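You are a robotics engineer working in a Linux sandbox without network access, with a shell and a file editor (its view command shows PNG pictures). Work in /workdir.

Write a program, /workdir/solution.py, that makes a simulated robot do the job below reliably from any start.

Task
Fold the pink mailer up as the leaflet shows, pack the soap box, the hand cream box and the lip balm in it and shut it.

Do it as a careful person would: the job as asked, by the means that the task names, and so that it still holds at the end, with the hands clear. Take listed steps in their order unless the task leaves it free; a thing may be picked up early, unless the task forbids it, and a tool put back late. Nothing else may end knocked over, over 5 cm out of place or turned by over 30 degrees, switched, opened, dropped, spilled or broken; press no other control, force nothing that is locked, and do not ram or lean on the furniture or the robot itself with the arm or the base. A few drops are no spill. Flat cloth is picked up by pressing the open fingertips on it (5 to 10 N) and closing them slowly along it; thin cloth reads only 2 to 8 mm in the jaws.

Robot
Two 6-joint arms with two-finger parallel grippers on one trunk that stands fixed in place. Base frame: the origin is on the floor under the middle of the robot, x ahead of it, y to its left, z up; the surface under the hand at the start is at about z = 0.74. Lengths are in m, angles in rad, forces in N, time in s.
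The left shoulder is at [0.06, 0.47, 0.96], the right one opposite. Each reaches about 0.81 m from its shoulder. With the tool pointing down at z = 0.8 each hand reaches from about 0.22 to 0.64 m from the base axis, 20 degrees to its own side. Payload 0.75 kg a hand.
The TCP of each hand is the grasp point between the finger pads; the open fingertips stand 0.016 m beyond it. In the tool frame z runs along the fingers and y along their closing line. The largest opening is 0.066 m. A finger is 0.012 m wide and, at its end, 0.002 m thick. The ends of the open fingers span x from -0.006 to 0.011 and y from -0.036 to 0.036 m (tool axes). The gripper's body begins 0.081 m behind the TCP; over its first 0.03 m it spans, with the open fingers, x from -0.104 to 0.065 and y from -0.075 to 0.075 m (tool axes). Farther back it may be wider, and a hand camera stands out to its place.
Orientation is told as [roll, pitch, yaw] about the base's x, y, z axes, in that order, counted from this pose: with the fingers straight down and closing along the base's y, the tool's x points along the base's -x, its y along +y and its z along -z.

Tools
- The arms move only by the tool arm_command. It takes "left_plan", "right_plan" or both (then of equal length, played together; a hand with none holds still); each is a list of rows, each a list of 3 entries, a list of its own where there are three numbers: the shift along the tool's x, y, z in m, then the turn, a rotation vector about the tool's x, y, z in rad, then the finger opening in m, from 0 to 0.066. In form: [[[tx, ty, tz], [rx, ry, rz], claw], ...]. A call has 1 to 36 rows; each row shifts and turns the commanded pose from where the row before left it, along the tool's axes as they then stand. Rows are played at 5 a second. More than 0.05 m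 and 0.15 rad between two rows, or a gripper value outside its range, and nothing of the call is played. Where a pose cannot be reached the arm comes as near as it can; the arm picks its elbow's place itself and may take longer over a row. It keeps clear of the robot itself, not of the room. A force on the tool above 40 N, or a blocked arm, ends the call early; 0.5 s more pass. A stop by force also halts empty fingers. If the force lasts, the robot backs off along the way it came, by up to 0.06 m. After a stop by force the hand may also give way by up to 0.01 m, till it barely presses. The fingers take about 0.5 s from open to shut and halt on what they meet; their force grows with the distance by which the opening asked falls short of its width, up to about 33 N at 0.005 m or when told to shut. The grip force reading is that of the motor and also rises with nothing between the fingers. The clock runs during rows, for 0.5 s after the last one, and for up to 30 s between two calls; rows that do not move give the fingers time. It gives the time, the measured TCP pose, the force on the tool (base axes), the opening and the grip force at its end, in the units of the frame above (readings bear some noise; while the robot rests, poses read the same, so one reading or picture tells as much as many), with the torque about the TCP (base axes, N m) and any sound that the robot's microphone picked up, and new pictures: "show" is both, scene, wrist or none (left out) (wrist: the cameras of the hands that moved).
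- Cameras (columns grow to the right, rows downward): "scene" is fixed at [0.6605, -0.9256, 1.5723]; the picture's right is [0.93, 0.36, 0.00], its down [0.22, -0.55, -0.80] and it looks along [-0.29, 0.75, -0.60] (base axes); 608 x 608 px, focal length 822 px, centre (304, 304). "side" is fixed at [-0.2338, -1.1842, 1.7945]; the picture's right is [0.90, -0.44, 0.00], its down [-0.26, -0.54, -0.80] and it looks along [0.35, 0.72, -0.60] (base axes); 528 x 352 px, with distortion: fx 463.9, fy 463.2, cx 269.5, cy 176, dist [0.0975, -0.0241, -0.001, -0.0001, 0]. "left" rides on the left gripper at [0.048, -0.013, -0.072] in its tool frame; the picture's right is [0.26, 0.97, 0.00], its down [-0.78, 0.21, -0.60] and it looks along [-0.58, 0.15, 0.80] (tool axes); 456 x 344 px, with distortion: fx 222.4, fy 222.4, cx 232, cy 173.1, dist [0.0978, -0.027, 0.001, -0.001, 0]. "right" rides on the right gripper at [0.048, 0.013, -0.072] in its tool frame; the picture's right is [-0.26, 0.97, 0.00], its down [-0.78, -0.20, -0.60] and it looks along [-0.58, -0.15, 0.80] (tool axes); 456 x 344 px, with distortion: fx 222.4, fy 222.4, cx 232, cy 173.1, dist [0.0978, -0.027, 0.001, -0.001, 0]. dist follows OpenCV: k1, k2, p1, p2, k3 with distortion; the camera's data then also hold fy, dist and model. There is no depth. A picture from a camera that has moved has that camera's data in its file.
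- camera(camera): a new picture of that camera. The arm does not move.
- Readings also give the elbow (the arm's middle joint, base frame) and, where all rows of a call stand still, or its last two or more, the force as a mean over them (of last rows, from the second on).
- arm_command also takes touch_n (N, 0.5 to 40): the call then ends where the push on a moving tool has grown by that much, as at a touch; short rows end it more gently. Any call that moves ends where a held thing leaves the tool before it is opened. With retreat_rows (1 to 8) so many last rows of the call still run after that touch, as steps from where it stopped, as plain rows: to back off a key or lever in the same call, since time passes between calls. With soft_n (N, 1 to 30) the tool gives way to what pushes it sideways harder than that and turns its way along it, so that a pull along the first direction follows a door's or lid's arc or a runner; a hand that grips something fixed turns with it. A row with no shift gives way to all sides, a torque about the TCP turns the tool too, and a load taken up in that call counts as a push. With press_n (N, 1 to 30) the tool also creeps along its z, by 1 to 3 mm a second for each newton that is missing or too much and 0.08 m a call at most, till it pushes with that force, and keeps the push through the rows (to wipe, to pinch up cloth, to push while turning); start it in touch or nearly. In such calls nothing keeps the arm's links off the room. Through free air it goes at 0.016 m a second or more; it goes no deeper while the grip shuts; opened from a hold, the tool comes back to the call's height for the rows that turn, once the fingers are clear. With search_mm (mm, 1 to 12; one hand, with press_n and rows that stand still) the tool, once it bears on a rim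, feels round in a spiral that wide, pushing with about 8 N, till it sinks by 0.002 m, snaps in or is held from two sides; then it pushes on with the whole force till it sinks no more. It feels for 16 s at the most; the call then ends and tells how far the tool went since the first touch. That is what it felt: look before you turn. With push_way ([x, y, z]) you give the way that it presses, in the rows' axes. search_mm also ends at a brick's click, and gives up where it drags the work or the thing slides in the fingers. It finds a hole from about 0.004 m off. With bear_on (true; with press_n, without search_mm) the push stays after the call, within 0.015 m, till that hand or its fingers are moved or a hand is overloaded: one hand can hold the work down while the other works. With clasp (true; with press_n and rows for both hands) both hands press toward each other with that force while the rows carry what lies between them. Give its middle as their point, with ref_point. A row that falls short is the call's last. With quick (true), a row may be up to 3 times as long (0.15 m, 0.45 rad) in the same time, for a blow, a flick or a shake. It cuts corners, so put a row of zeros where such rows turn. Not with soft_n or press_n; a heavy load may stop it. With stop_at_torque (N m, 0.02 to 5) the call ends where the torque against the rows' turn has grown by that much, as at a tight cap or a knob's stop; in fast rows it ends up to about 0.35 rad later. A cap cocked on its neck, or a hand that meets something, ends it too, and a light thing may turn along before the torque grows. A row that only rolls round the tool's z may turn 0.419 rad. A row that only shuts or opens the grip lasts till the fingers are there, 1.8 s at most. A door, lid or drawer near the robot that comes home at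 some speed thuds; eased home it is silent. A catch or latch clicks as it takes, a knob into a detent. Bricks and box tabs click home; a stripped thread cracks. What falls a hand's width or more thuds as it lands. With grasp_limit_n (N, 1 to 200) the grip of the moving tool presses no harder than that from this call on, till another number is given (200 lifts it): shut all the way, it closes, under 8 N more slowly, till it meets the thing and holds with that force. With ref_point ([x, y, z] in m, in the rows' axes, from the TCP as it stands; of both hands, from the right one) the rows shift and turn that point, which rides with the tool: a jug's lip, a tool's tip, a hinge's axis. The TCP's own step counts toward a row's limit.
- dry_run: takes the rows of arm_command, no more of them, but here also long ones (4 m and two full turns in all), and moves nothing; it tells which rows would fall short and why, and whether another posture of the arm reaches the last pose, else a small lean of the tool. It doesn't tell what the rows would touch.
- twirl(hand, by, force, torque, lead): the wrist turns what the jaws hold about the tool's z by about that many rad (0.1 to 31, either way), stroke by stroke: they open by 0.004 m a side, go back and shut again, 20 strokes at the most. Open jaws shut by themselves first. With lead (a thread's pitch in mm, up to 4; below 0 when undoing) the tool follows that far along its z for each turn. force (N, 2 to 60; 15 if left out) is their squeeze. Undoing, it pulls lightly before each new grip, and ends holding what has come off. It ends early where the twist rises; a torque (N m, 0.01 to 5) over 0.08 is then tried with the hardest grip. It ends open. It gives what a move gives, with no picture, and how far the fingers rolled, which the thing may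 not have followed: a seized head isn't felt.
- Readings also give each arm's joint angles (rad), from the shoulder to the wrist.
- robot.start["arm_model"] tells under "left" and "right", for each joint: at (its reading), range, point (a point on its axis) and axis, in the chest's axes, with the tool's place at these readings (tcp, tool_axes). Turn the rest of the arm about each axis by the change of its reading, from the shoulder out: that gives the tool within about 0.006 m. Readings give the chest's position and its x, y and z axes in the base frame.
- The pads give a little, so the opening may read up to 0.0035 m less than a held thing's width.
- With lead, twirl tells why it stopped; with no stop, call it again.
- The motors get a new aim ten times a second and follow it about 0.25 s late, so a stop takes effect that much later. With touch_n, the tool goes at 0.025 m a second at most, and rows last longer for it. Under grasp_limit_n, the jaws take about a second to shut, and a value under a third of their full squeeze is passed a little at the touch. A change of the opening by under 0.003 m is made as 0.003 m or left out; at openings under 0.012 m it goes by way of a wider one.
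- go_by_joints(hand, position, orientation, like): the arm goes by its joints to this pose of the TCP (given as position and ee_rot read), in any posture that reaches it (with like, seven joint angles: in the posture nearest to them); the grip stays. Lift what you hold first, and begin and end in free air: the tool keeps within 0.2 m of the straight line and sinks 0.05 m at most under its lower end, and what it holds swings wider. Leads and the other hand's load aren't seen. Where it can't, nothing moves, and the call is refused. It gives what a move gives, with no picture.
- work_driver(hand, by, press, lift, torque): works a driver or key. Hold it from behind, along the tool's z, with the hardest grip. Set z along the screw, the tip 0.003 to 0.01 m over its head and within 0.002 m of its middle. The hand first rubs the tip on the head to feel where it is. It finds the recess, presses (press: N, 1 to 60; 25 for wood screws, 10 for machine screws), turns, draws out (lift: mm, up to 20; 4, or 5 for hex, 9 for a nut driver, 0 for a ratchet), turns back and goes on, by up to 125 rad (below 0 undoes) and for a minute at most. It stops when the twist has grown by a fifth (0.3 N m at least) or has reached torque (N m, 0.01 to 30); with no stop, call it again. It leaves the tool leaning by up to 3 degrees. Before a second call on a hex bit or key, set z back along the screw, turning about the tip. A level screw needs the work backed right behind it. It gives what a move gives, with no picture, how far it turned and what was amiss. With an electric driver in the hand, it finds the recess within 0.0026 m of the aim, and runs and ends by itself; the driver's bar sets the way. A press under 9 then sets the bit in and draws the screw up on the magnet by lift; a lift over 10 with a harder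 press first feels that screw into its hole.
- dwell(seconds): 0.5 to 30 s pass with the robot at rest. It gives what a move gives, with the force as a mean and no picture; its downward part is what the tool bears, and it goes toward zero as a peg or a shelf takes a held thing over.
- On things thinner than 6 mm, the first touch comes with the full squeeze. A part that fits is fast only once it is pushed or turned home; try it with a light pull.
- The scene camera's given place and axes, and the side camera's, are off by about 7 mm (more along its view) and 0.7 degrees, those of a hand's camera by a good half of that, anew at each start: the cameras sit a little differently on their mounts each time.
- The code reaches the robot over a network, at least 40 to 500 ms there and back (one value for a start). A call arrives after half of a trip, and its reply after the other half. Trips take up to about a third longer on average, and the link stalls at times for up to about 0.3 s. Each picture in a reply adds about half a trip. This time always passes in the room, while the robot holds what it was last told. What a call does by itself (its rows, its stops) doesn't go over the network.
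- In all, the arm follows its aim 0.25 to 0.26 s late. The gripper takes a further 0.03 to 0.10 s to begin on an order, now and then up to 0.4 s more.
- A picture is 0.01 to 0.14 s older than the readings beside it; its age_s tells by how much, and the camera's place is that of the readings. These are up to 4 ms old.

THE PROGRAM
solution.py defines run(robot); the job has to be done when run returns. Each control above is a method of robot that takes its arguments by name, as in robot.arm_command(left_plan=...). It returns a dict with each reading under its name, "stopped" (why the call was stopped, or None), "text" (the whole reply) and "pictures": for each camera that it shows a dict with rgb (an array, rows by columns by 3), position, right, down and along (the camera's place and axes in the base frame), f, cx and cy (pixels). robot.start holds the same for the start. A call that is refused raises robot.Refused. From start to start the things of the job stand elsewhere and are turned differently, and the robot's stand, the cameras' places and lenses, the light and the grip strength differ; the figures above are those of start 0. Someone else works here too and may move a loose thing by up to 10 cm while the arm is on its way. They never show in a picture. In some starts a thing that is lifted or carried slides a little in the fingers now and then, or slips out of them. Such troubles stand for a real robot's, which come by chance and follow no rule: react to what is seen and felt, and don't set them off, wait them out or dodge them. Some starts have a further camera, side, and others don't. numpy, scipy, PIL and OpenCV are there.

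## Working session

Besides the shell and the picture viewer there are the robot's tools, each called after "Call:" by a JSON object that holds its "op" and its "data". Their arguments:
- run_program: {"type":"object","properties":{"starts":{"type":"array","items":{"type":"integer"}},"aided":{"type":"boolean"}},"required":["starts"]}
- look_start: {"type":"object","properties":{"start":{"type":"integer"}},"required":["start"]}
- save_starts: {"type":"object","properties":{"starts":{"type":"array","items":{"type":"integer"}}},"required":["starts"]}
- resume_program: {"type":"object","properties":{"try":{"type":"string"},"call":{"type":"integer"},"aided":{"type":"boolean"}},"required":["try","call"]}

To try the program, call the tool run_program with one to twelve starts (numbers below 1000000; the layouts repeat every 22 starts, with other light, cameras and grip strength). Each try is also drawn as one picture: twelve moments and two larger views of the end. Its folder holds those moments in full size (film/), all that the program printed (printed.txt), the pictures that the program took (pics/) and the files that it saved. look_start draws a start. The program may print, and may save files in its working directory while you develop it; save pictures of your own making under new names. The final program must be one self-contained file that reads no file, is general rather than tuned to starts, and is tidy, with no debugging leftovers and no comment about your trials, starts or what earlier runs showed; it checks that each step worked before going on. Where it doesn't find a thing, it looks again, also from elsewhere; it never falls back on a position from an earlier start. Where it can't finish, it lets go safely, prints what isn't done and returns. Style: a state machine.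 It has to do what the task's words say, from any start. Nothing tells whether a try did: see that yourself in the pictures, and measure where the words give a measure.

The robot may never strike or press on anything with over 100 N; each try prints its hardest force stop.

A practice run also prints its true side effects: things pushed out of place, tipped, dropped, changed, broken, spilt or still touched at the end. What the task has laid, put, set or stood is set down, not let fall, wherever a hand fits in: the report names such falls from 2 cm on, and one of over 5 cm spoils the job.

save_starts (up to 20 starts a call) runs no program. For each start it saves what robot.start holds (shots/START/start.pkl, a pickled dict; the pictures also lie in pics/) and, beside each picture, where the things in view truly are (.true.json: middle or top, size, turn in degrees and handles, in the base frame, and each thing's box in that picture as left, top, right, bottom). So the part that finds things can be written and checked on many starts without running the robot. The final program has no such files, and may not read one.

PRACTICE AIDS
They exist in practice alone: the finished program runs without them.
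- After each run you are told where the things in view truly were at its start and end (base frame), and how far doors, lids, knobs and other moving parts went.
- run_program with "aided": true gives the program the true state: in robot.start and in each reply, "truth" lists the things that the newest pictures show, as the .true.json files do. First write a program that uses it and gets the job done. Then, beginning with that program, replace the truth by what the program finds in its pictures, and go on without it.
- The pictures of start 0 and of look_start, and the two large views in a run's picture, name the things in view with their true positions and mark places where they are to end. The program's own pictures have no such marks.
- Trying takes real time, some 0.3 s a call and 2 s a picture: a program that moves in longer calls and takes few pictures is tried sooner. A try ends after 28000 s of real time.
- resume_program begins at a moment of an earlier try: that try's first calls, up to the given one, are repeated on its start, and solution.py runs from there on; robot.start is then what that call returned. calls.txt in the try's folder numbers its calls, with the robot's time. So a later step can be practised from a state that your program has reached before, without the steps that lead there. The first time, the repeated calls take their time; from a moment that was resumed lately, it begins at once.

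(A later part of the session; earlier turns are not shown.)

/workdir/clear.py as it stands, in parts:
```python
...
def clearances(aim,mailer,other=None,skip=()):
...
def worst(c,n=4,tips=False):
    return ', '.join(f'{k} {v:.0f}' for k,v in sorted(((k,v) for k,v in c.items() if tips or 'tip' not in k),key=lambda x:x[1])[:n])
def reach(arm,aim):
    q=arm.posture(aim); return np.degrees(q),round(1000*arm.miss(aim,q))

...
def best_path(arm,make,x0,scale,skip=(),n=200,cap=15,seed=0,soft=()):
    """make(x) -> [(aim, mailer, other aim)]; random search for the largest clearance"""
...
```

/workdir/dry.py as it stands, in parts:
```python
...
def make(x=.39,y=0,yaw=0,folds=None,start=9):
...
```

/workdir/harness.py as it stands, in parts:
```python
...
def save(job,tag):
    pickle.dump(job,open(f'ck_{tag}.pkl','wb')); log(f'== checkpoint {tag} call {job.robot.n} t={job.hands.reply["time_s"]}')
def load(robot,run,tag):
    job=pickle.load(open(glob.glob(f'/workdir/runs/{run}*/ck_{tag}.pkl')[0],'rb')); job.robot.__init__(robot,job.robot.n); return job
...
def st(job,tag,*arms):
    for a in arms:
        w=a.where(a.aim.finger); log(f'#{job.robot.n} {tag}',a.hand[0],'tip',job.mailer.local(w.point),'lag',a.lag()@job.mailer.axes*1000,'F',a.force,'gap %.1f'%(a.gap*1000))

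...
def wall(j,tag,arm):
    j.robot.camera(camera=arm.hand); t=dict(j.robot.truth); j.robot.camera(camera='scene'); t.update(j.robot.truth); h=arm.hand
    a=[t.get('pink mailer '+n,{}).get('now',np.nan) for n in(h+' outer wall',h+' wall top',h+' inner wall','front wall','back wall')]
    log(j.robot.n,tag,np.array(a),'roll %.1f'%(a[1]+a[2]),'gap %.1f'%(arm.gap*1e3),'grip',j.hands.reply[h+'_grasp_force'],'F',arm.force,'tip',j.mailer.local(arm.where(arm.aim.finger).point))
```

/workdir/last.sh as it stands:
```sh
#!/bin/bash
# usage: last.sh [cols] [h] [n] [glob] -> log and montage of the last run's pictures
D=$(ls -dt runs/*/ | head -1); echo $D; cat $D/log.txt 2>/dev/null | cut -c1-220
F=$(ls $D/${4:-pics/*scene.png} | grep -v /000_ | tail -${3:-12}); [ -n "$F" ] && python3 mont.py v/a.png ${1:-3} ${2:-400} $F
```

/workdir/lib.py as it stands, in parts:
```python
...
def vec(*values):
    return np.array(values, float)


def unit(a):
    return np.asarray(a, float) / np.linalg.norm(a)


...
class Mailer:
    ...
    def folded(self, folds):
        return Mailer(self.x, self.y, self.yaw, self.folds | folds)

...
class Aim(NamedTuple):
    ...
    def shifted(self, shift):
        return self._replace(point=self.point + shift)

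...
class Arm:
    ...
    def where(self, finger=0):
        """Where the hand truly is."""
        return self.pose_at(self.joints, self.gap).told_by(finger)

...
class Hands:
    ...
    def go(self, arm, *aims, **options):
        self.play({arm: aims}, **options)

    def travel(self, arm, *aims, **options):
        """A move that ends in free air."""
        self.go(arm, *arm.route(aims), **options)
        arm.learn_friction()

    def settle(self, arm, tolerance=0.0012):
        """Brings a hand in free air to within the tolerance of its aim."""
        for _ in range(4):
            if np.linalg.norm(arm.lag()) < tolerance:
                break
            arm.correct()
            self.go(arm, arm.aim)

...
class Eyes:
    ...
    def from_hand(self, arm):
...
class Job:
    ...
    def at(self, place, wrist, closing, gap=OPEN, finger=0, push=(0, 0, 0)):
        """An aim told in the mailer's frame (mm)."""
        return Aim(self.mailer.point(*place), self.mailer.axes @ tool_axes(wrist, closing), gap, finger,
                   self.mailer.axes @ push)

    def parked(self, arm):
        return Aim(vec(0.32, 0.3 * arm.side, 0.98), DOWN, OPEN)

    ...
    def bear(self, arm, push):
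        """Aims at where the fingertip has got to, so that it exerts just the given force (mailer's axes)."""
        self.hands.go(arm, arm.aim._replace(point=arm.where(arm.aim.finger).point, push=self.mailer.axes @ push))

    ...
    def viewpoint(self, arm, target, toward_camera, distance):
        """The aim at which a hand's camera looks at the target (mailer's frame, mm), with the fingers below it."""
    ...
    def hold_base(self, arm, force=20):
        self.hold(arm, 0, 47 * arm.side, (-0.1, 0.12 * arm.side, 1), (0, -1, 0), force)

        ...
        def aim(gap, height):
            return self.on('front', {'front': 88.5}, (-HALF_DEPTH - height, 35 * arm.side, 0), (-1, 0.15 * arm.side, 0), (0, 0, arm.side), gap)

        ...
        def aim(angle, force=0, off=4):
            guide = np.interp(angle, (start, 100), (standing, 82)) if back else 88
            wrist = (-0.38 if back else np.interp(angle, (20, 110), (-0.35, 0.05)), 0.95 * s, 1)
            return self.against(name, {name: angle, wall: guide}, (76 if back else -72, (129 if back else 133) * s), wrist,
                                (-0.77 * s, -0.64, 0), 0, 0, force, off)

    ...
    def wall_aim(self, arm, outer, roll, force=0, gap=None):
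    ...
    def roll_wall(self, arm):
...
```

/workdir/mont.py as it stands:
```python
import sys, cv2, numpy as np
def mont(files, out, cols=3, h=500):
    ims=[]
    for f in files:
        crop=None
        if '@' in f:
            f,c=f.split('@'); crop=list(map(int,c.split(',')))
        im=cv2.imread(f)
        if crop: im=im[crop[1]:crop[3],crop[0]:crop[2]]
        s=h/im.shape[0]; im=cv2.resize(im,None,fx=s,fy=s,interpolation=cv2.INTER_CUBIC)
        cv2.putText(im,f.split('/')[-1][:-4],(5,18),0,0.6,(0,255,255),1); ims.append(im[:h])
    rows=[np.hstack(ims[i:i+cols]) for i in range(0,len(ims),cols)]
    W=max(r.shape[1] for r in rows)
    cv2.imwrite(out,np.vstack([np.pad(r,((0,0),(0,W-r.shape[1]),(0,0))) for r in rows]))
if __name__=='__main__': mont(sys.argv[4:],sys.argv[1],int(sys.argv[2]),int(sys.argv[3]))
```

Call:
{"op": "resume_program", "data": {"try": "046_start9", "call": 251, "aided": true}}

```text
start 9: the program ran to its end; ended at 511 s after 70 calls; force stops 0; side effects: giveaway right back ear is still touched; giveaway left inner is still touched; picture: runs/048_start9/film.png
truly, at the start (base frame, m): pink mailer middle [0.342, 0.004, 0.741], turned -90.0 degrees; soap box middle [0.456, -0.199, 0.748], turned -177.0 degrees; pink mailer inside top [0.346, 0.005, 0.743], turned -90.0 degrees; hand cream box middle [0.344, -0.295, 0.748], turned 63.0 degrees; lip balm middle [0.6, 0.242, 0.748], turned 17.0 degrees; caddy handle middle [0.375, -0.405, 0.812], turned -180.0 degrees; pink mailer left outer wall middle [0.342, 0.134, 0.741], turned to -0.0 degrees (shut 90.0, open 0.0); pink mailer left wall top middle [0.341, 0.169, 0.741], turned to 0.0 degrees (shut 90.0, open 0.0); pink mailer left front ear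 middle [0.255, 0.124, 0.741], turned to -0.0 degrees (shut 90.0, open 0.0); pink mailer left inner wall middle [0.341, 0.204, 0.741], turned to 0.0 degrees (shut 90.0, open 0.0); pink mailer left back ear middle [0.428, 0.125, 0.741], turned to 0.0 degrees (shut 90.0, open 0.0); pink mailer right inner wall middle [0.344, -0.195, 0.741], turned to 0.0 degrees (shut 90.0, open 0.0); pink mailer right wall top middle [0.343, -0.16, 0.741], turned to 0.0 degrees (shut 90.0, open 0.0); pink mailer front wall middle [0.255, 0.004, 0.741], turned to 0.0 degrees (shut 90.0, open 0.0); pink mailer right back ear middle [0.43, -0.115, 0.741], turned to 0.0 degrees (shut 90.0, open 0.0); pink mailer back wall middle [0.431, 0.005, 0.741], turned to -0.0 degrees (shut 90.0, open 0.0)
truly, at the end (base frame, m): pink mailer middle [0.401, 0.002, 0.741], turned -92.0 degrees; soap box middle [0.483, -0.204, 0.748], turned 176.0 degrees; hand cream box middle [0.344, -0.295, 0.748], turned 63.0 degrees; lip balm middle [0.6, 0.242, 0.748], turned 17.0 degrees; pink mailer left outer wall middle [0.404, 0.101, 0.773], turned to 89.4 degrees (shut 90.0, open 0.0); pink mailer left inner wall middle [0.404, 0.09, 0.776], turned to 101.5 degrees (shut 90.0, open 0.0); pink mailer left front ear middle [0.372, 0.098, 0.772], turned to 89.5 degrees (shut 90.0, open 0.0); pink mailer right back ear middle [0.43, -0.095, 0.771], turned to 86.1 degrees (shut 90.0, open 0.0); pink mailer left wall top middle [0.404, 0.098, 0.806], turned to 69.1 degrees (shut 90.0, open 0.0); pink mailer left back ear middle [0.435, 0.097, 0.771], turned to 89.5 degrees (shut 90.0, open 0.0); pink mailer right front ear middle [0.367, -0.092, 0.772], turned to 87.8 degrees (shut 90.0, open 0.0); pink mailer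 right outer wall middle [0.398, -0.127, 0.742], turned to 0.0 degrees (shut 90.0, open 0.0); pink mailer right lid wing middle [0.456, -0.109, 0.86], turned to 1.1 degrees (shut 90.0, open 0.0); pink mailer right wall top middle [0.397, -0.162, 0.742], turned to 0.3 degrees (shut 90.0, open 0.0); pink mailer front wall middle [0.344, 0.004, 0.773], turned to 88.3 degrees (shut 90.0, open 0.0); pink mailer back wall middle [0.457, 0.001, 0.773], turned to 91.4 degrees (shut 90.0, open 0.0)
truly, parts that move: pink mailer left outer wall turns from 90 (shut) to 0 (open) degrees: -0 at the start, -0 to 90.4 on the way, 89.4 at the end; pink mailer left wall top turns from 90 (shut) to 0 (open) degrees: 0 at the start, -0.1 to 85 on the way, 69.1 at the end; pink mailer left front ear turns from 90 (shut) to 0 (open) degrees: -0 at the start, -13.3 to 148.3 on the way, 89.5 at the end; pink mailer left inner wall turns from 90 (shut) to 0 (open) degrees: 0 at the start, 0 to 110.8 on the way, 101.5 at the end; pink mailer left back ear turns from 90 (shut) to 0 (open) degrees: 0 at the start, -1 to 136.3 on the way, 89.5 at the end; pink mailer right inner wall turns from 90 (shut) to 0 (open) degrees: 0 at the start, 0 to 0 on the way, -0 at the end; pink mailer right wall top turns from 90 (shut) to 0 (open) degrees: 0 at the start, 0 to 0.3 on the way, 0.3 at the end; pink mailer front wall turns from 90 (shut) to 0 (open) degrees: 0 at the start, 0 to 89.6 on the way, 88.3 at the end
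```

```bash
cd /workdir && ./last.sh 4 300 8 | grep -v behind | cut -c1-170 | tail -22
```

```text
  #268 T: ([0.401, 0.003, 0.741], -1, 0) L.inner 8, R.front ear 88, R.back ear 80, front 88, L.top 9, back 69, L.outer 45, L.front ear 88, L.back ear 81, L.lid wing 10
  #272 SEEN 0.397 0.001 -1 share 0.90 n 1022 err -4 -2 -0| front 92/88 back 69/69 lid -4/? L.front ear 97/88 L.back ear 92/? L.outer 15/16 L.wing 10/10 R.front ear 107/88
== checkpoint flap1 call 272 t=457.7
#278 wall (np.float64(90.0), 0, 2) l tip [ -3.6 100.4  93.3] lag [ 1.6  1.2 -1.3] F [-1.6  3.2  1.5] gap 0.0
  #280 T: ([0.401, 0.003, 0.741], -1, 0) L.inner 7, L.top 18, R.front ear 88, R.back ear 80, front 88, L.outer 82, L.back ear 86, L.front ear 89, back 69, L.lid wing 10
#281 wall (89, 45, 5) l tip [-5.2 73.6 89.5] lag [5.1 4.2 2.4] F [ 0.9 -0.7  2.8] gap 0.0
  #283 T: ([0.401, 0.003, 0.741], -1, 0) L.inner 14, L.top 35, R.front ear 88, R.back ear 80, front 88, L.outer 90, L.front ear 90, L.back ear 94, back 69, L.lid wing 10
#284 wall (89, 75, 6) l tip [-5.8 62.4 75.9] lag [5.6 4.5 1.5] F [ 0.  -0.3  5. ] gap 39.2
  #286 T: ([0.401, 0.003, 0.741], -1, 0) L.top 63, L.inner 22, R.front ear 88, L.outer 88, L.front ear 89, R.back ear 80, front 88, L.back ear 96, back 69
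#291 ear pinched r tip [ 36.  -97.1  47.5] lag [ 0.6 -0.4  0.5] F [-2.7 -1.4  0.3] gap 1.9
#292 upright r tip [ 18.5 -95.3  34.7] lag [ 2.9 -2.1  3.3] F [ 1.8  1.3 10.1] gap 2.2
  #294 T: ([0.401, 0.003, 0.741], -1, 0) R.back ear 86, L.top 67, L.inner 22, R.front ear 88, L.outer 87, L.front ear 89, L.back ear 89, L.lid wing -2, R.lid wing 1, back
== checkpoint half call 294 t=492.1
297 wall (89, 105, 7) [86.1 84.9 38.8  nan  nan] roll 123.7 gap 39.7 grip 1.5 F [-3.2 -0.8  6.4] tip [-5.9 67.1 53.7]
300 wall (89, 120, 7) [87.1 80.3 58.3  nan  nan] roll 138.6 gap 39.4 grip 1.2 F [-2.7 -0.7  4.1] tip [-3.  71.7 46.4]
303 wall (89, 135, 7) [88.2 78.2 76.3  nan  nan] roll 154.5 gap 39.7 grip 0.7 F [-2.6 -1.2  3.9] tip [ 0.2 74.1 34.9]
306 wall (89, 150, 6) [88.6 76.9 84.8  nan 91.3] roll 161.7 gap 37.0 grip 0.4 F [-1.7  0.4  2.7] tip [ 3.9 75.8 25.6]
309 wall (90, 162, 3, 0.024) [89.  77.3 88.9 88.3  nan] roll 166.2 gap 24.3 grip 0.3 F [0.1 1.6 1.3] tip [ 3.6 78.3 18.1]
312 wall (90, 174, 1, 0.014) [89.3 74.1 97.8 88.3  nan] roll 171.9 gap 15.9 grip 7.6 F [0.9 0.3 4.3] tip [ 3.3 83.4 18.1]
315 clamped [ 90.   69.3 110.8   nan  91.4] roll 180.1 gap 8.6 grip 13.9 F [2.4 0.4 1.4] tip [ 2.  93.9 16.5]
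318 gap 0.013 [ 89.8  69.3 107.4  88.3   nan] roll 176.7 gap 12.2 grip 0.7 F [ 0.1 -1.5  0.4] tip [ 0.1 92.7 15.7]
321 gap 0.02 [ 89.4  69.1 101.5  88.3  91.4] roll 170.6 gap 20.5 grip 0.5 F [ 1.2 -1.7 -0.6] tip [-0.7 91.6 15.3]
```

```bash
cd /workdir
cat > solution.py <<'E'
import sys; sys.path.insert(0,'/workdir')
from lib import *
from harness import *
def run(robot):
    j=load(robot,'048','half'); L,R=j.left,j.right; H=j.hands
    H.go(L,*[j.wall_aim(L,*s) for s in((89,90,7),(89,105,7),(89,115,7))],step=.004); wall(j,'115',L)
    def a(w,gap=0,v=94,f=0): return j.at((0,v,w),(-.55,0,1),(0,1,0),gap,0,(0,0,-f))
    H.go(L,a(51,.02,90,6),a(51,0,93,5),step=.003,rest=4); wall(j,'shut',L)
    for w in 47,43,39,35,30,25,20,14,8:
        H.go(L,a(w,f=14),step=.0015); wall(j,f'w {w}',L)
    save(j,'slid')
E
```

```text
(no output)
```

Call:
{"op": "resume_program", "data": {"try": "048_start9", "call": 294, "aided": true}}

```text
start 9: the program ran to its end; ended at 514 s after 33 calls; force stops 0; side effects: giveaway right back ear is still touched; giveaway left side is still touched; giveaway left inner is still touched; picture: runs/049_start9/film.png
truly, at the start (base frame, m): pink mailer middle [0.342, 0.004, 0.741], turned -90.0 degrees; soap box middle [0.456, -0.199, 0.748], turned -177.0 degrees; pink mailer inside top [0.346, 0.005, 0.743], turned -90.0 degrees; hand cream box middle [0.344, -0.295, 0.748], turned 63.0 degrees; lip balm middle [0.6, 0.242, 0.748], turned 17.0 degrees; caddy handle middle [0.375, -0.405, 0.812], turned -180.0 degrees; pink mailer left outer wall middle [0.342, 0.134, 0.741], turned to -0.0 degrees (shut 90.0, open 0.0); pink mailer left wall top middle [0.341, 0.169, 0.741], turned to 0.0 degrees (shut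 90.0, open 0.0); pink mailer left front ear middle [0.255, 0.124, 0.741], turned to -0.0 degrees (shut 90.0, open 0.0); pink mailer left inner wall middle [0.341, 0.204, 0.741], turned to 0.0 degrees (shut 90.0, open 0.0); pink mailer left back ear middle [0.428, 0.125, 0.741], turned to 0.0 degrees (shut 90.0, open 0.0); pink mailer right inner wall middle [0.344, -0.195, 0.741], turned to 0.0 degrees (shut 90.0, open 0.0); pink mailer right wall top middle [0.343, -0.16, 0.741], turned to 0.0 degrees (shut 90.0, open 0.0); pink mailer front wall middle [0.255, 0.004, 0.741], turned to 0.0 degrees (shut 90.0, open 0.0); pink mailer right back ear middle [0.43, -0.115, 0.741], turned to 0.0 degrees (shut 90.0, open 0.0); pink mailer back wall middle [0.431, 0.005, 0.741], turned to -0.0 degrees (shut 90.0, open 0.0)
truly, at the end (base frame, m): pink mailer middle [0.402, 0.003, 0.741], turned -92.0 degrees; soap box middle [0.483, -0.204, 0.748], turned 176.0 degrees; hand cream box middle [0.344, -0.295, 0.748], turned 63.0 degrees; lip balm middle [0.6, 0.242, 0.748], turned 17.0 degrees; pink mailer left outer wall middle [0.405, 0.101, 0.773], turned to 90.0 degrees (shut 90.0, open 0.0); pink mailer left inner wall middle [0.405, 0.095, 0.776], turned to 109.0 degrees (shut 90.0, open 0.0); pink mailer right back ear middle [0.429, -0.095, 0.771], turned to 85.6 degrees (shut 90.0, open 0.0); pink mailer left front ear middle [0.373, 0.099, 0.772], turned to 89.6 degrees (shut 90.0, open 0.0); pink mailer left wall top middle [0.405, 0.098, 0.806], turned to 71.1 degrees (shut 90.0, open 0.0); pink mailer right front ear middle [0.366, -0.092, 0.772], turned to 87.8 degrees (shut 90.0, open 0.0); pink mailer right outer wall middle [0.397, -0.127, 0.742], turned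 to 0.0 degrees (shut 90.0, open 0.0); pink mailer right lid wing middle [0.456, -0.109, 0.86], turned to 1.1 degrees (shut 90.0, open 0.0); pink mailer right wall top middle [0.396, -0.162, 0.742], turned to 0.3 degrees (shut 90.0, open 0.0); pink mailer back wall middle [0.458, 0.001, 0.773], turned to 91.2 degrees (shut 90.0, open 0.0); pink mailer front wall middle [0.344, 0.005, 0.773], turned to 88.3 degrees (shut 90.0, open 0.0); pink mailer left lid wing middle [0.46, 0.111, 0.86], turned to 8.9 degrees (shut 90.0, open 0.0)
truly, parts that move: pink mailer left outer wall turns from 90 (shut) to 0 (open) degrees: -0 at the start, -0 to 90.4 on the way, 90 at the end; pink mailer left wall top turns from 90 (shut) to 0 (open) degrees: 0 at the start, -0.1 to 81 on the way, 71.1 at the end; pink mailer left front ear turns from 90 (shut) to 0 (open) degrees: -0 at the start, -0 to 90.1 on the way, 89.6 at the end; pink mailer left inner wall turns from 90 (shut) to 0 (open) degrees: 0 at the start, 0 to 109.2 on the way, 109 at the end; pink mailer left back ear turns from 90 (shut) to 0 (open) degrees: 0 at the start, 0 to 95.7 on the way, 89.4 at the end; pink mailer right inner wall turns from 90 (shut) to 0 (open) degrees: 0 at the start, 0 to 0 on the way, -0 at the end; pink mailer right wall top turns from 90 (shut) to 0 (open) degrees: 0 at the start, 0 to 0.3 on the way, 0.3 at the end; pink mailer front wall turns from 90 (shut) to 0 (open) degrees: 0 at the start, 0 to 88.3 on the way, 88.3 at the end
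```

```bash
cd /workdir && ./last.sh 4 300 8 | cut -c1-170 | tail -22
```

```text
runs/049_start9/
297 115 [86.7 80.9 53.6 88.3  nan] roll 134.5 gap 39.4 grip 0.8 F [-2.3 -0.1  5.2] tip [-3.8 70.4 48.6]
300 shut [89.1 79.4 89.3  nan 91.2] roll 168.7 gap 12.7 grip 20.9 F [ 1.4 -2.5  1.7] tip [-2.  94.1 46.1]
303 w 47 [89.2 78.6 90.5  nan 91.3] roll 169.1 gap 12.7 grip 20.7 F [-2.2  1.3 21.5] tip [-1.4 94.  46.4]
306 w 43 [89.3 78.3 90.9  nan 91.3] roll 169.2 gap 12.7 grip 21.4 F [-6.   4.  23.9] tip [-1.4 94.  46.4]
309 w 39 [89.5 77.6 91.7  nan 91.3] roll 169.3 gap 12.4 grip 21.2 F [-8.6  8.1 27.9] tip [-1.6 93.3 46.8]
312 w 35 [89.9 76.5 92.8 88.3  nan] roll 169.3 gap 13.0 grip 20.3 F [-8.8  8.2 29.7] tip [-0.8 93.9 43.5]
315 w 30 [90.2 75.4 94.1 88.3  nan] roll 169.5 gap 13.5 grip 20.4 F [-7.   8.6 30.8] tip [ 0.3 92.7 41.1]
318 w 25 [90.4 74.8 94.8 88.3  nan] roll 169.6 gap 14.0 grip 20.4 F [-7.1  7.2 29.9] tip [ 1.4 92.5 36.7]
321 w 20 [90.4 74.5 95.3 88.3 91.3] roll 169.8 gap 14.6 grip 21.2 F [-5.7  7.5 31.7] tip [ 2.  92.  33.9]
324 w 14 [90.4 73.8 96.6 88.3 91.3] roll 170.4 gap 15.4 grip 20.8 F [-6.8  7.6 30. ] tip [ 3.7 91.9 26.7]
327 w 8 [ 90.   70.9 109.2  88.3  91.2] roll 180.1 gap 15.1 grip 20.6 F [-4.8  8.  28.8] tip [ 5.2 91.6 21.5]
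== checkpoint slid call 327 t=513.1
```

```bash
cd /workdir
cat > solution.py <<'E'
import sys; sys.path.insert(0,'/workdir')
from lib import *
from harness import *
def run(robot):
    j=load(robot,'046','ears2'); L,R=j.left,j.right; H=j.hands
    out=[]
    for k,(tg,tc,d) in enumerate((((-25,91,3),(0.15,-0.05,1),125),((0,91,3),(-0.1,-0.6,1),130),((-25,-91,3),(0.1,0.02,1),125))):
        A=L if k<2 else R
        if k==2: H.travel(L,j.parked(L))
        along=-j.mailer.axes@unit(tc); down=j.mailer.axes@vec(-.2,-1,0)*(1 if k<2 else -1); down=unit(down-along*(along@down))
        a=j.viewpoint(A,tg,tc,d+30) if 0 else j.at((-15,(60 if k!=1 else 20)*A.side,75 if k!=1 else 40),((-.1,.3*A.side,1) if k!=1 else (-.1,-.1,1)),(A.side*(1 if k!=1 else -1),0,0))
        H.travel(A,a.shifted(vec(0,0,.06)),a); H.settle(A)
        out.append(j.eyes.from_hand(A))
        H.travel(A,a.shifted(vec(0,0,.08)))
    pickle.dump((out,j.mailer),open('close.pkl','wb'))
E
```

```text
(no output)
```

Call:
{"op": "resume_program", "data": {"try": "046_start9", "call": 251, "aided": true}}

```text
start 9: the program ran to its end; ended at 461 s after 22 calls; force stops 0; side effects: none; picture: runs/050_start9/film.png
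truly, at the start (base frame, m): pink mailer middle [0.342, 0.004, 0.741], turned -90.0 degrees; soap box middle [0.456, -0.199, 0.748], turned -177.0 degrees; pink mailer inside top [0.346, 0.005, 0.743], turned -90.0 degrees; hand cream box middle [0.344, -0.295, 0.748], turned 63.0 degrees; lip balm middle [0.6, 0.242, 0.748], turned 17.0 degrees; caddy handle middle [0.375, -0.405, 0.812], turned -180.0 degrees; pink mailer left outer wall middle [0.342, 0.134, 0.741], turned to -0.0 degrees (shut 90.0, open 0.0); pink mailer left wall top middle [0.341, 0.169, 0.741], turned to 0.0 degrees (shut 90.0, open 0.0); pink mailer left front ear middle [0.255, 0.124, 0.741], turned to -0.0 degrees (shut 90.0, open 0.0); pink mailer left inner wall middle [0.341, 0.204, 0.741], turned to 0.0 degrees (shut 90.0, open 0.0); pink mailer left back ear middle [0.428, 0.125, 0.741], turned to 0.0 degrees (shut 90.0, open 0.0); pink mailer right inner wall middle [0.344, -0.195, 0.741], turned to 0.0 degrees (shut 90.0, open 0.0); pink mailer right wall top middle [0.343, -0.16, 0.741], turned to 0.0 degrees (shut 90.0, open 0.0); pink mailer front wall middle [0.255, 0.004, 0.741], turned to 0.0 degrees (shut 90.0, open 0.0); pink mailer right back ear middle [0.43, -0.115, 0.741], turned to 0.0 degrees (shut 90.0, open 0.0); pink mailer back wall middle [0.431, 0.005, 0.741], turned to -0.0 degrees (shut 90.0, open 0.0)
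truly, at the end (base frame, m): pink mailer middle [0.4, 0.004, 0.741], turned -92.0 degrees; soap box middle [0.482, -0.204, 0.748], turned 176.0 degrees; pink mailer inside top [0.404, 0.004, 0.743], turned -92.0 degrees; hand cream box middle [0.344, -0.295, 0.748], turned 63.0 degrees; lip balm middle [0.6, 0.242, 0.748], turned 17.0 degrees; pink mailer right front ear middle [0.361, -0.091, 0.775], turned to 87.9 degrees (shut 90.0, open 0.0); pink mailer right lid wing middle [0.499, -0.109, 0.851], turned to 1.1 degrees (shut 90.0, open 0.0); pink mailer right back ear middle [0.442, -0.096, 0.779], turned to 80.5 degrees (shut 90.0, open 0.0); pink mailer lid middle [0.503, 0.001, 0.85], turned to -3.7 degrees (shut 90.0, open 0.0); pink mailer front wall middle [0.338, 0.006, 0.772], turned to 80.3 degrees (shut 90.0, open 0.0); pink mailer tuck flap middle [0.538, 0.001, 0.925], turned to -0.3 degrees (shut 90.0, open 0.0); pink mailer back wall middle [0.468, 0.002, 0.771], turned to 68.7 degrees (shut 90.0, open 0.0); pink mailer right outer wall middle [0.397, -0.126, 0.742], turned to 0.0 degrees (shut 90.0, open 0.0); pink mailer right wall top middle [0.396, -0.161, 0.742], turned to 0.3 degrees (shut 90.0, open 0.0); pink mailer left front ear middle [0.366, 0.101, 0.775], turned to 88.3 degrees (shut 90.0, open 0.0); pink mailer right inner wall middle [0.395, -0.195, 0.742], turned to -0.0 degrees (shut 90.0, open 0.0)
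truly, parts that move: pink mailer left outer wall turns from 90 (shut) to 0 (open) degrees: -0 at the start, -0 to 0.2 on the way, 0.2 at the end; pink mailer left wall top turns from 90 (shut) to 0 (open) degrees: 0 at the start, 0 to 0.9 on the way, 0.9 at the end; pink mailer left front ear turns from 90 (shut) to 0 (open) degrees: -0 at the start, -0 to 88.3 on the way, 88.3 at the end; pink mailer left inner wall turns from 90 (shut) to 0 (open) degrees: 0 at the start, 0 to 0.6 on the way, 0.6 at the end; pink mailer left back ear turns from 90 (shut) to 0 (open) degrees: 0 at the start, 0 to 81 on the way, 81 at the end; pink mailer right inner wall turns from 90 (shut) to 0 (open) degrees: 0 at the start, 0 to 0 on the way, -0 at the end; pink mailer right wall top turns from 90 (shut) to 0 (open) degrees: 0 at the start, 0 to 0.3 on the way, 0.3 at the end; pink mailer front wall turns from 90 (shut) to 0 (open) degrees: 0 at the start, 0 to 88.3 on the way, 80.3 at the end
```

```bash
cd /workdir && D=$(ls -dt runs/*/ | head -1); ls $D/pics | tail -8; python3 mont.py v/a.png 2 560 $(ls $D/pics/*left.png $D/pics/*right.png | grep -v /000_ | sort | tail -3)
```

```text
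293_right.json
293_right.png
299_left.json
299_left.png
307_left.json
307_left.png
315_right.json
315_right.png
```

View /workdir/v/a.png

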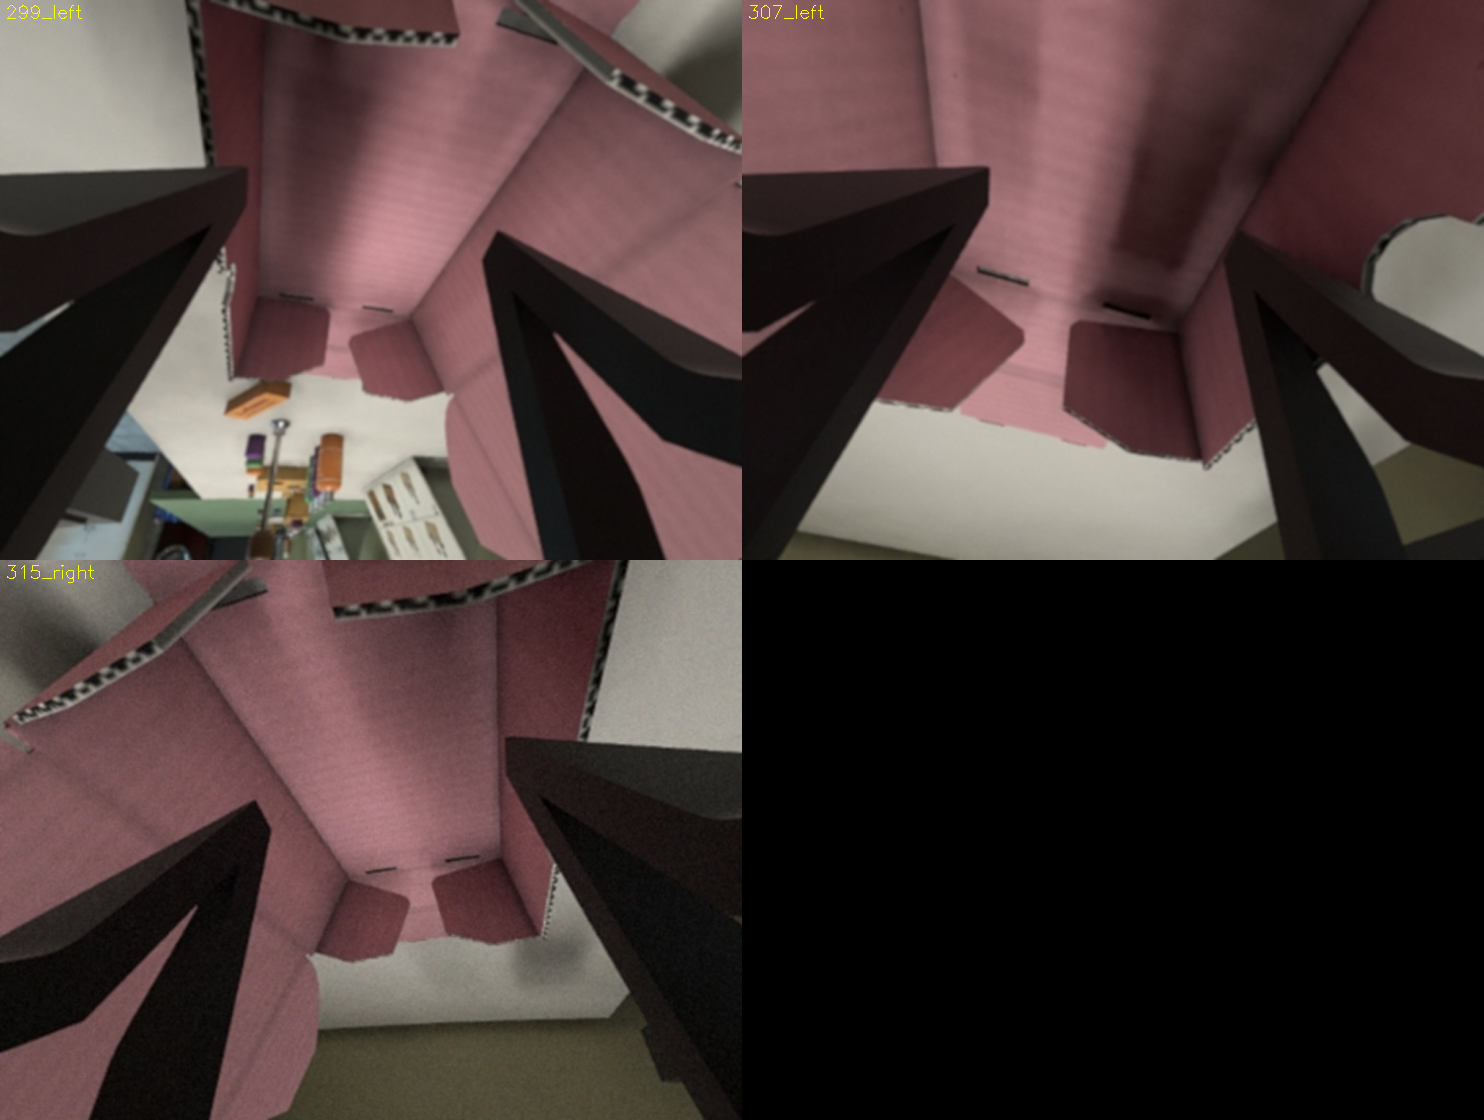

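```bash
cd /workdir && cat > t12.py <<'E'
import dry,clear
from lib import *
F={'front':88,'back':90,'left wing':10,'left back ear':90,'left front ear':90,'right back ear':82,'right front ear':88,'left outer':90,'left top':75,'left inner':105,'lid':-4}
j=dry.make(.397,.003,0,F); L,R=j.left,j.right
def Ra(x): return j.at((x[0],93,68),(x[1],x[2],1),clear.cl(x[3]),0)
for (u,w,p,c) in ((2,16,-.55,1),(-15,30,-.55,1),(-20,32,-.45,-1)):
    La=j.at((u,94.8,w),(p,0,1),(0,c,0),.01)
    print('L',clear.worst({k:v for k,v in clear.clearances(La,j.mailer).items() if 'left' not in k or 'wing' in k},3),clear.reach(L,La))
    for c0 in (90,-90,30,150):
        clear.best_path(R,lambda x:[(Ra(x),j.mailer,La)],[min(25,30),-.3,-1.2,c0],np.array([8,.3,.5,30]),n=150,skip=('left top','left inner','left outer','left back ear','left front ear'))
E
time python3 t12.py
```

```text
L f-|front 11, f+|front 12, rail|front 14 (array([ 57.,  38.,  97., -43.,  36.,  91.]), 0)
[29.56, -0.29, -1.68, 71.11] score -16 cam|hand -6, f-|hand -5, rail|hand -4, brk|lid -1 [48. 52. 76. 96. 27. -7.] [48. 52. 76. 96. 27. -7.]
[28.82, -0.47, -1.74, -100.64] score -15 f-|hand -7, f+|hand -7, rail|hand -6, brk|hand -4 [ 51.  50.  81. 113.  23. 134.] [ 51.  50.  81. 113.  23. 134.]
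[26.52, -0.16, -1.42, 4.64] score -13 f-|hand -6, rail|hand -6, rail|lid -1, cam|hand -1 [48. 52. 73. 80. 29. 73.] [48. 52. 73. 80. 29. 73.]
[29.67, -0.21, -1.72, 175.8] score -13 f+|hand -6, rail|hand -6, rail|lid -1, cam|hand 2 [  48.   52.   74.   92.   30. -113.] [  48.   52.   74.   92.   30. -113.]
L f-|front 5, f+|front 7, rail|front 31 (array([ 59.,  35., 100., -43.,  38.,  92.]), 0)
[25.9, -0.49, -1.75, 73.88] score -12 cam|hand -6, rail|hand -3, brk|lid -1, wrist|hand -1 [ 51.  50.  80. 114.  23. -37.] [ 51.  50.  80. 114.  23. -37.]
[26.53, -0.08, -2.53, -92.88] score -4 cam|lid 2, rail|hand 3, brk|hand 6, cam|back 6 [ 46.  55.  75. 105.  40. 145.] [ 46.  55.  75. 105.  40. 145.]
[28.66, -0.31, -1.6, -4.13] score -11 rail|hand -6, rail|lid -1, wrist|hand 1, cam|hand 4 [49. 51. 77. 96. 25. 63.] [49. 51. 77. 96. 25. 63.]
[28.14, 0.06, -1.34, 137.87] score -14 rail|hand -6, brk|tuck -1, wrist|lid -1, wrist|tuck -1 [ 47.  55.  63.  66.  39. -61.] [ 47.  55.  63.  66.  39. -61.]
L f+|front 0, f-|front 5, rail|front 36 (array([ 59.,  34., 100., -35.,  38., -95.]), 0)
[26.3, -0.1, -1.87, 51.57] score -9 rail|lid -1, brk|lid -1, wrist|lid -1, f+|lid -1 [47. 54. 74. 94. 35. 30.] [47. 54. 74. 94. 35. 30.]
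[22.9, 0.02, -2.01, -91.11] score -2 cam|lid 3, brk|hand 3, rail|hand 4, wrist|lid 7 [ 46.  54.  73.  93.  39. 156.] [ 46.  54.  73.  93.  39. 156.]
[31.35, -0.33, -1.69, 0.73] score -10 rail|hand -5, rail|lid -1, cam|hand -0, rail|front 8 [ 49.  51.  77. 100.  26.  56.] [ 49.  51.  77. 100.  26.  56.]
[26.8, -0.4, -2.11, 163.23] score -10 rail|hand -6, rail|lid -1, f+|hand 2, wrist|hand 10 [  49.   52.   79.  113.   30. -127.] [  49.   52.   79.  113.   30. -127.]
real	0m25.908s
user	0m25.959s
sys	0m0.060s
```

```bash
cd /workdir && cat > exp.py <<'E'
from lib import *
def finish(j):
    L,R=j.left,j.right; H=j.hands
    H.go(L,*[j.wall_aim(L,*s) for s in((89,90,7),(89,105,7),(89,120,7),(89,135,6))],step=.004)
    def a(w,gap=0,v=94.8): return j.at((-17,v,w),(-.55,0,1),(0,1,0),gap)
    H.go(L,a(32,.03,88),a(30,.018,92),a(30),step=.003,rest=5)
def Ra(j,v,w,f=0): return j.at((24,v,w),(-.08,-2.4,1),(0,-1,0),0,0,(0,0,-f))
def come(j):
    L,R=j.left,j.right; H=j.hands
    H.go(R,R.aim._replace(push=vec(0,0,0)),R.aim._replace(push=vec(0,0,0),gap=.03),rest=2)
    H.go(R,R.aim.shifted(-.07*R.aim.axes[:,2]))
    H.travel(R,Ra(j,-60,140),Ra(j,40,110),Ra(j,80,80),Ra(j,99,76))
E
cat > t9.py <<'E'
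import dry,exp
from lib import *
j=dry.make(.397,.003,0,{'front':88,'back':70,'left wing':10,'left back ear':86,'left front ear':87,'right back ear':80,'right front ear':88})
j.hold_base(j.right); j.mailer=j.mailer.folded({'left outer':15}); j.roll_wall(j.left); print(); exp.finish(j); j.mailer=j.mailer.folded({'left outer':90,'left top':75,'left inner':105,'lid':-4}); exp.come(j)
E
python3 t9.py | tail -4; cat > solution.py <<'E'
import sys; sys.path.insert(0,'/workdir')
from lib import *
from harness import *
from exp import *
def run(robot):
    j=load(robot,'048','half'); L,R=j.left,j.right; H=j.hands
    finish(j); wall(j,'clamped',L); come(j); H.settle(R,.002); wall(j,'R ready',R); save(j,'ready')
    H.go(R,Ra(j,99,68,4),step=.003); st(j,'touch',R)
    for f in 10,18,26,32:
        j.bear(R,(0,0,-f)); wall(j,f'press {f}',R); st(j,'',R,L)
E
```

```text
finish:4 l  [ 58.  35.  97. -40.  38.  87.]  f-tip|L.inner -1, f+|L.outer 5
finish:6 l  [ 59.  35. 100. -43.  38.  92.]  f+tip|L.front ear -1, f+|L.front ear -1, f-|L.front ear -1, f+|front 3, f-|front 3
come:10 r  [ 57.  36.  99. -55.  35.  97.]  f-tip|R.back ear -1, f-|R.back ear -1, f+|R.back ear 2
come:12 r  [ 47.  54.  75. 103.  39. 140.]  cam|tuck -1, rail|tuck -1, cam|lid -1, cam|R.wing -1, f+|R.wing 3
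```

```bash
cd /workdir && sed -i 's/def Ra(j,v,w,f=0): return j.at((24,v,w)/def Ra(j,v,w,f=0,u=24): return j.at((u,v,w)/; s/H.travel(R,Ra(j,-60,140),Ra(j,40,110),/H.travel(R,R.aim.shifted(vec(-.04,-.03,.04)),Ra(j,-70,140,u=-30),Ra(j,-20,120,u=10),Ra(j,40,100),/' exp.py; python3 t9.py | tail -2
```

```text
come:10 r  [ 57.  36.  99. -55.  35.  97.]  f-tip|R.back ear -1, f-|R.back ear -1, f+|R.back ear 2
come:12 r  [ 47.  54.  75. 103.  39. 140.]  cam|lid -1, cam|R.wing -1, cam|tuck -0, wrist|lid 6, rail|hand 9
```

Call:
{"op": "resume_program", "data": {"try": "048_start9", "call": 294, "aided": true}}

```text
start 9: the program ran to its end; ended at 525 s after 27 calls; force stops 0; side effects: giveaway lid is still touched; giveaway left side is still touched; giveaway left roll is still touched; giveaway left inner is still touched; picture: runs/051_start9/film.png
truly, at the start (base frame, m): pink mailer middle [0.342, 0.004, 0.741], turned -90.0 degrees; soap box middle [0.456, -0.199, 0.748], turned -177.0 degrees; pink mailer inside top [0.346, 0.005, 0.743], turned -90.0 degrees; hand cream box middle [0.344, -0.295, 0.748], turned 63.0 degrees; lip balm middle [0.6, 0.242, 0.748], turned 17.0 degrees; caddy handle middle [0.375, -0.405, 0.812], turned -180.0 degrees; pink mailer left outer wall middle [0.342, 0.134, 0.741], turned to -0.0 degrees (shut 90.0, open 0.0); pink mailer left wall top middle [0.341, 0.169, 0.741], turned to 0.0 degrees (shut 90.0, open 0.0); pink mailer left front ear middle [0.255, 0.124, 0.741], turned to -0.0 degrees (shut 90.0, open 0.0); pink mailer left inner wall middle [0.341, 0.204, 0.741], turned to 0.0 degrees (shut 90.0, open 0.0); pink mailer left back ear middle [0.428, 0.125, 0.741], turned to 0.0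 degrees (shut 90.0, open 0.0); pink mailer right inner wall middle [0.344, -0.195, 0.741], turned to 0.0 degrees (shut 90.0, open 0.0); pink mailer right wall top middle [0.343, -0.16, 0.741], turned to 0.0 degrees (shut 90.0, open 0.0); pink mailer front wall middle [0.255, 0.004, 0.741], turned to 0.0 degrees (shut 90.0, open 0.0); pink mailer right back ear middle [0.43, -0.115, 0.741], turned to 0.0 degrees (shut 90.0, open 0.0); pink mailer back wall middle [0.431, 0.005, 0.741], turned to -0.0 degrees (shut 90.0, open 0.0)
truly, at the end (base frame, m): pink mailer middle [0.407, 0.006, 0.741], turned -88.0 degrees; soap box middle [0.504, -0.196, 0.748], turned -180.0 degrees; hand cream box middle [0.344, -0.295, 0.748], turned 63.0 degrees; lip balm middle [0.6, 0.242, 0.748], turned 17.0 degrees; pink mailer left front ear middle [0.372, 0.1, 0.772], turned to 89.6 degrees (shut 90.0, open 0.0); pink mailer left inner wall middle [0.404, 0.098, 0.776], turned to 107.9 degrees (shut 90.0, open 0.0); pink mailer left wall top middle [0.404, 0.101, 0.806], turned to 72.2 degrees (shut 90.0, open 0.0); pink mailer left outer wall middle [0.404, 0.105, 0.773], turned to 90.0 degrees (shut 90.0, open 0.0); pink mailer left back ear middle [0.44, 0.103, 0.775], turned to 89.6 degrees (shut 90.0, open 0.0); pink mailer left lid wing middle [0.481, 0.119, 0.858], turned to 9.0 degrees (shut 90.0, open 0.0); pink mailer back wall middle [0.468, 0.008, 0.773], turned to 82.4 degrees (shut 90.0, open 0.0); pink mailer front wall middle [0.35, 0.004, 0.773], turned to 88.3 degrees (shut 90.0, open 0.0); pink mailer lid middle [0.488, 0.009, 0.856], turned to -9.8 degrees (shut 90.0, open 0.0); pink mailer tuck flap middle [0.513, 0.01, 0.935], turned to -0.3 degrees (shut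 90.0, open 0.0); pink mailer right back ear middle [0.446, -0.091, 0.775], turned to 80.6 degrees (shut 90.0, open 0.0); pink mailer right front ear middle [0.378, -0.09, 0.772], turned to 87.8 degrees (shut 90.0, open 0.0)
truly, parts that move: pink mailer left outer wall turns from 90 (shut) to 0 (open) degrees: -0 at the start, -0 to 90 on the way, 90 at the end; pink mailer left wall top turns from 90 (shut) to 0 (open) degrees: 0 at the start, 0 to 77.6 on the way, 72.2 at the end; pink mailer left front ear turns from 90 (shut) to 0 (open) degrees: -0 at the start, -0 to 89.6 on the way, 89.6 at the end; pink mailer left inner wall turns from 90 (shut) to 0 (open) degrees: 0 at the start, 0 to 111.5 on the way, 107.9 at the end; pink mailer left back ear turns from 90 (shut) to 0 (open) degrees: 0 at the start, 0 to 89.6 on the way, 89.6 at the end; pink mailer right inner wall turns from 90 (shut) to 0 (open) degrees: 0 at the start, 0 to 0 on the way, 0 at the end; pink mailer right wall top turns from 90 (shut) to 0 (open) degrees: 0 at the start, 0 to 0.3 on the way, 0.3 at the end; pink mailer front wall turns from 90 (shut) to 0 (open) degrees: 0 at the start, 0 to 88.3 on the way, 88.3 at the end
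```

```bash
cd /workdir && ./last.sh 2 450 2 | cut -c1-170 | tail -22
```

```text
runs/051_start9/
298 clamped [ 89.7  69.7 106.4  88.3  91.3] roll 176.1 gap 11.1 grip 14.4 F [ 2.1 -0.6  1.5] tip [-13.5  93.3  32.7]
308 R ready [ nan  nan  nan 88.3 82.2] roll nan gap 0.0 grip 16.5 F [ 1.   2.6 -1.8] tip [22.9 99.3 74.2]
== checkpoint ready call 308 t=518.2
#309 touch r tip [23.8 97.9 68. ] lag [0.2 1.  0. ] F [-2.2 -0.1  4.5] gap 0.0
312 press 10 [ nan  nan  nan 88.3 82.3] roll nan gap 0.0 grip 17.1 F [-1.8  1.7 11.5] tip [22.7 98.9 67.4]
#312  r tip [22.7 98.9 67.4] lag [ 1.1 -1.   0.5] F [-1.8  1.7 11.5] gap 0.0
#312  l tip [-13.2  97.3  32.4] lag [-3.8 -2.6 -2.4] F [ 0.6 -1.9 -0.4] gap 8.4
315 press 18 [ nan  nan  nan 88.3 82.3] roll nan gap 0.0 grip 15.9 F [-1.7  0.2 22.8] tip [23.3 98.7 66.6]
#315  r tip [23.3 98.7 66.6] lag [-0.5  0.2  0.8] F [-1.7  0.2 22.8] gap 0.0
#315  l tip [-13.2  97.3  32.4] lag [-3.8 -2.6 -2.4] F [ 3.  -1.3 -2.1] gap 8.4
318 press 26 [ nan  nan  nan 88.3 82.3] roll nan gap 0.0 grip 16.5 F [-2.1  0.  30.3] tip [23.8 99.1 67.2]
#318  r tip [23.8 99.1 67.2] lag [-0.5 -0.5 -0.7] F [-2.1  0.  30.3] gap 0.0
#318  l tip [-13.3  97.3  32.4] lag [-3.7 -2.6 -2.4] F [ 3.6 -3.  -2.3] gap 8.4
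321 press 32 [ nan  nan  nan 88.3 82.4] roll nan gap 0.0 grip 16.3 F [-1.9 -0.2 34.3] tip [23.7 98.8 66.5]
#321  r tip [23.7 98.8 66.5] lag [0.1 0.2 0.6] F [-1.9 -0.2 34.3] gap 0.0
#321  l tip [-13.3  96.9  32.4] lag [-3.7 -2.2 -2.4] F [ 3.1 -2.5 -1.4] gap 8.6
```

```bash
cd /workdir
cat > solution.py <<'E'
import sys; sys.path.insert(0,'/workdir')
from lib import *
from harness import *
def run(robot):
    j=load(robot,'048','half'); L,R=j.left,j.right; H=j.hands
    H.go(L,*[j.wall_aim(L,*s) for s in((89,90,7),(89,105,7),(89,120,7),(89,135,6),(89,150,5))],step=.004)
    def a(w,gap=0,v=94.8,f=0): return j.at((-2,v,w),(-.55,0,1),(0,1,0),gap,0,(0,0,-f))
    H.go(L,a(21,.026,90),a(21,.016,93),a(21),step=.003,rest=3); wall(j,'shut',L)
    for w in 17,13,9,5:
        H.go(L,a(w,f=19),step=.002); wall(j,f'w {w}',L)
    save(j,'slid')
    H.go(L,L.where()._replace(gap=0)); H.go(L,L.aim._replace(gap=.012),rest=5); wall(j,'open',L)
E
```

```text
(no output)
```

Call:
{"op": "resume_program", "data": {"try": "048_start9", "call": 294, "aided": true}}

```text
start 9: the program ran to its end; ended at 509 s after 20 calls; force stops 0; side effects: giveaway right back ear is still touched; giveaway left side is still touched; giveaway left inner is still touched; picture: runs/052_start9/film.png
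truly, at the start (base frame, m): pink mailer middle [0.342, 0.004, 0.741], turned -90.0 degrees; soap box middle [0.456, -0.199, 0.748], turned -177.0 degrees; pink mailer inside top [0.346, 0.005, 0.743], turned -90.0 degrees; hand cream box middle [0.344, -0.295, 0.748], turned 63.0 degrees; lip balm middle [0.6, 0.242, 0.748], turned 17.0 degrees; caddy handle middle [0.375, -0.405, 0.812], turned -180.0 degrees; pink mailer left outer wall middle [0.342, 0.134, 0.741], turned to -0.0 degrees (shut 90.0, open 0.0); pink mailer left wall top middle [0.341, 0.169, 0.741], turned to 0.0 degrees (shut 90.0, open 0.0); pink mailer left front ear middle [0.255, 0.124, 0.741], turned to -0.0 degrees (shut 90.0, open 0.0); pink mailer left inner wall middle [0.341, 0.204, 0.741], turned to 0.0 degrees (shut 90.0, open 0.0); pink mailer left back ear middle [0.428, 0.125, 0.741], turned to 0.0 degrees (shut 90.0, open 0.0); pink mailer right inner wall middle [0.344, -0.195, 0.741], turned to 0.0 degrees (shut 90.0, open 0.0); pink mailer right wall top middle [0.343, -0.16, 0.741], turned to 0.0 degrees (shut 90.0, open 0.0); pink mailer front wall middle [0.255, 0.004, 0.741], turned to 0.0 degrees (shut 90.0, open 0.0); pink mailer right back ear middle [0.43, -0.115, 0.741], turned to 0.0 degrees (shut 90.0, open 0.0); pink mailer back wall middle [0.431, 0.005, 0.741], turned to -0.0 degrees (shut 90.0, open 0.0)
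truly, at the end (base frame, m): pink mailer middle [0.403, 0.003, 0.742], turned -92.0 degrees; soap box middle [0.483, -0.204, 0.748], turned 176.0 degrees; hand cream box middle [0.344, -0.295, 0.748], turned 63.0 degrees; lip balm middle [0.6, 0.242, 0.748], turned 17.0 degrees; pink mailer left outer wall middle [0.407, 0.101, 0.773], turned to 89.8 degrees (shut 90.0, open 0.0); pink mailer left inner wall middle [0.406, 0.093, 0.776], turned to 108.3 degrees (shut 90.0, open 0.0); pink mailer right back ear middle [0.43, -0.095, 0.771], turned to 85.6 degrees (shut 90.0, open 0.0); pink mailer left front ear middle [0.374, 0.099, 0.773], turned to 89.5 degrees (shut 90.0, open 0.0); pink mailer left wall top middle [0.406, 0.098, 0.806], turned to 68.8 degrees (shut 90.0, open 0.0); pink mailer right front ear middle [0.367, -0.092, 0.772], turned to 87.8 degrees (shut 90.0, open 0.0); pink mailer right outer wall middle [0.398, -0.127, 0.742], turned to 0.2 degrees (shut 90.0, open 0.0); pink mailer right lid wing middle [0.456, -0.11, 0.86], turned to 1.1 degrees (shut 90.0, open 0.0); pink mailer right wall top middle [0.397, -0.162, 0.742], turned to 0.3 degrees (shut 90.0, open 0.0); pink mailer front wall middle [0.345, 0.005, 0.773], turned to 88.3 degrees (shut 90.0, open 0.0); pink mailer back wall middle [0.459, 0.0, 0.773], turned to 91.4 degrees (shut 90.0, open 0.0); pink mailer right inner wall middle [0.395, -0.196, 0.742], turned to -0.0 degrees (shut 90.0, open 0.0)
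truly, parts that move: pink mailer left outer wall turns from 90 (shut) to 0 (open) degrees: -0 at the start, -0 to 90 on the way, 89.8 at the end; pink mailer left wall top turns from 90 (shut) to 0 (open) degrees: 0 at the start, 0 to 77.2 on the way, 68.8 at the end; pink mailer left front ear turns from 90 (shut) to 0 (open) degrees: -0 at the start, -0 to 89.6 on the way, 89.5 at the end; pink mailer left inner wall turns from 90 (shut) to 0 (open) degrees: 0 at the start, 0 to 110.6 on the way, 108.3 at the end; pink mailer left back ear turns from 90 (shut) to 0 (open) degrees: 0 at the start, 0 to 0 on the way, 0 at the end; pink mailer right inner wall turns from 90 (shut) to 0 (open) degrees: 0 at the start, 0 to 0 on the way, -0 at the end; pink mailer right wall top turns from 90 (shut) to 0 (open) degrees: 0 at the start, 0 to 0.3 on the way, 0.3 at the end; pink mailer front wall turns from 90 (shut) to 0 (open) degrees: 0 at the start, 0 to 88.3 on the way, 88.3 at the end
```

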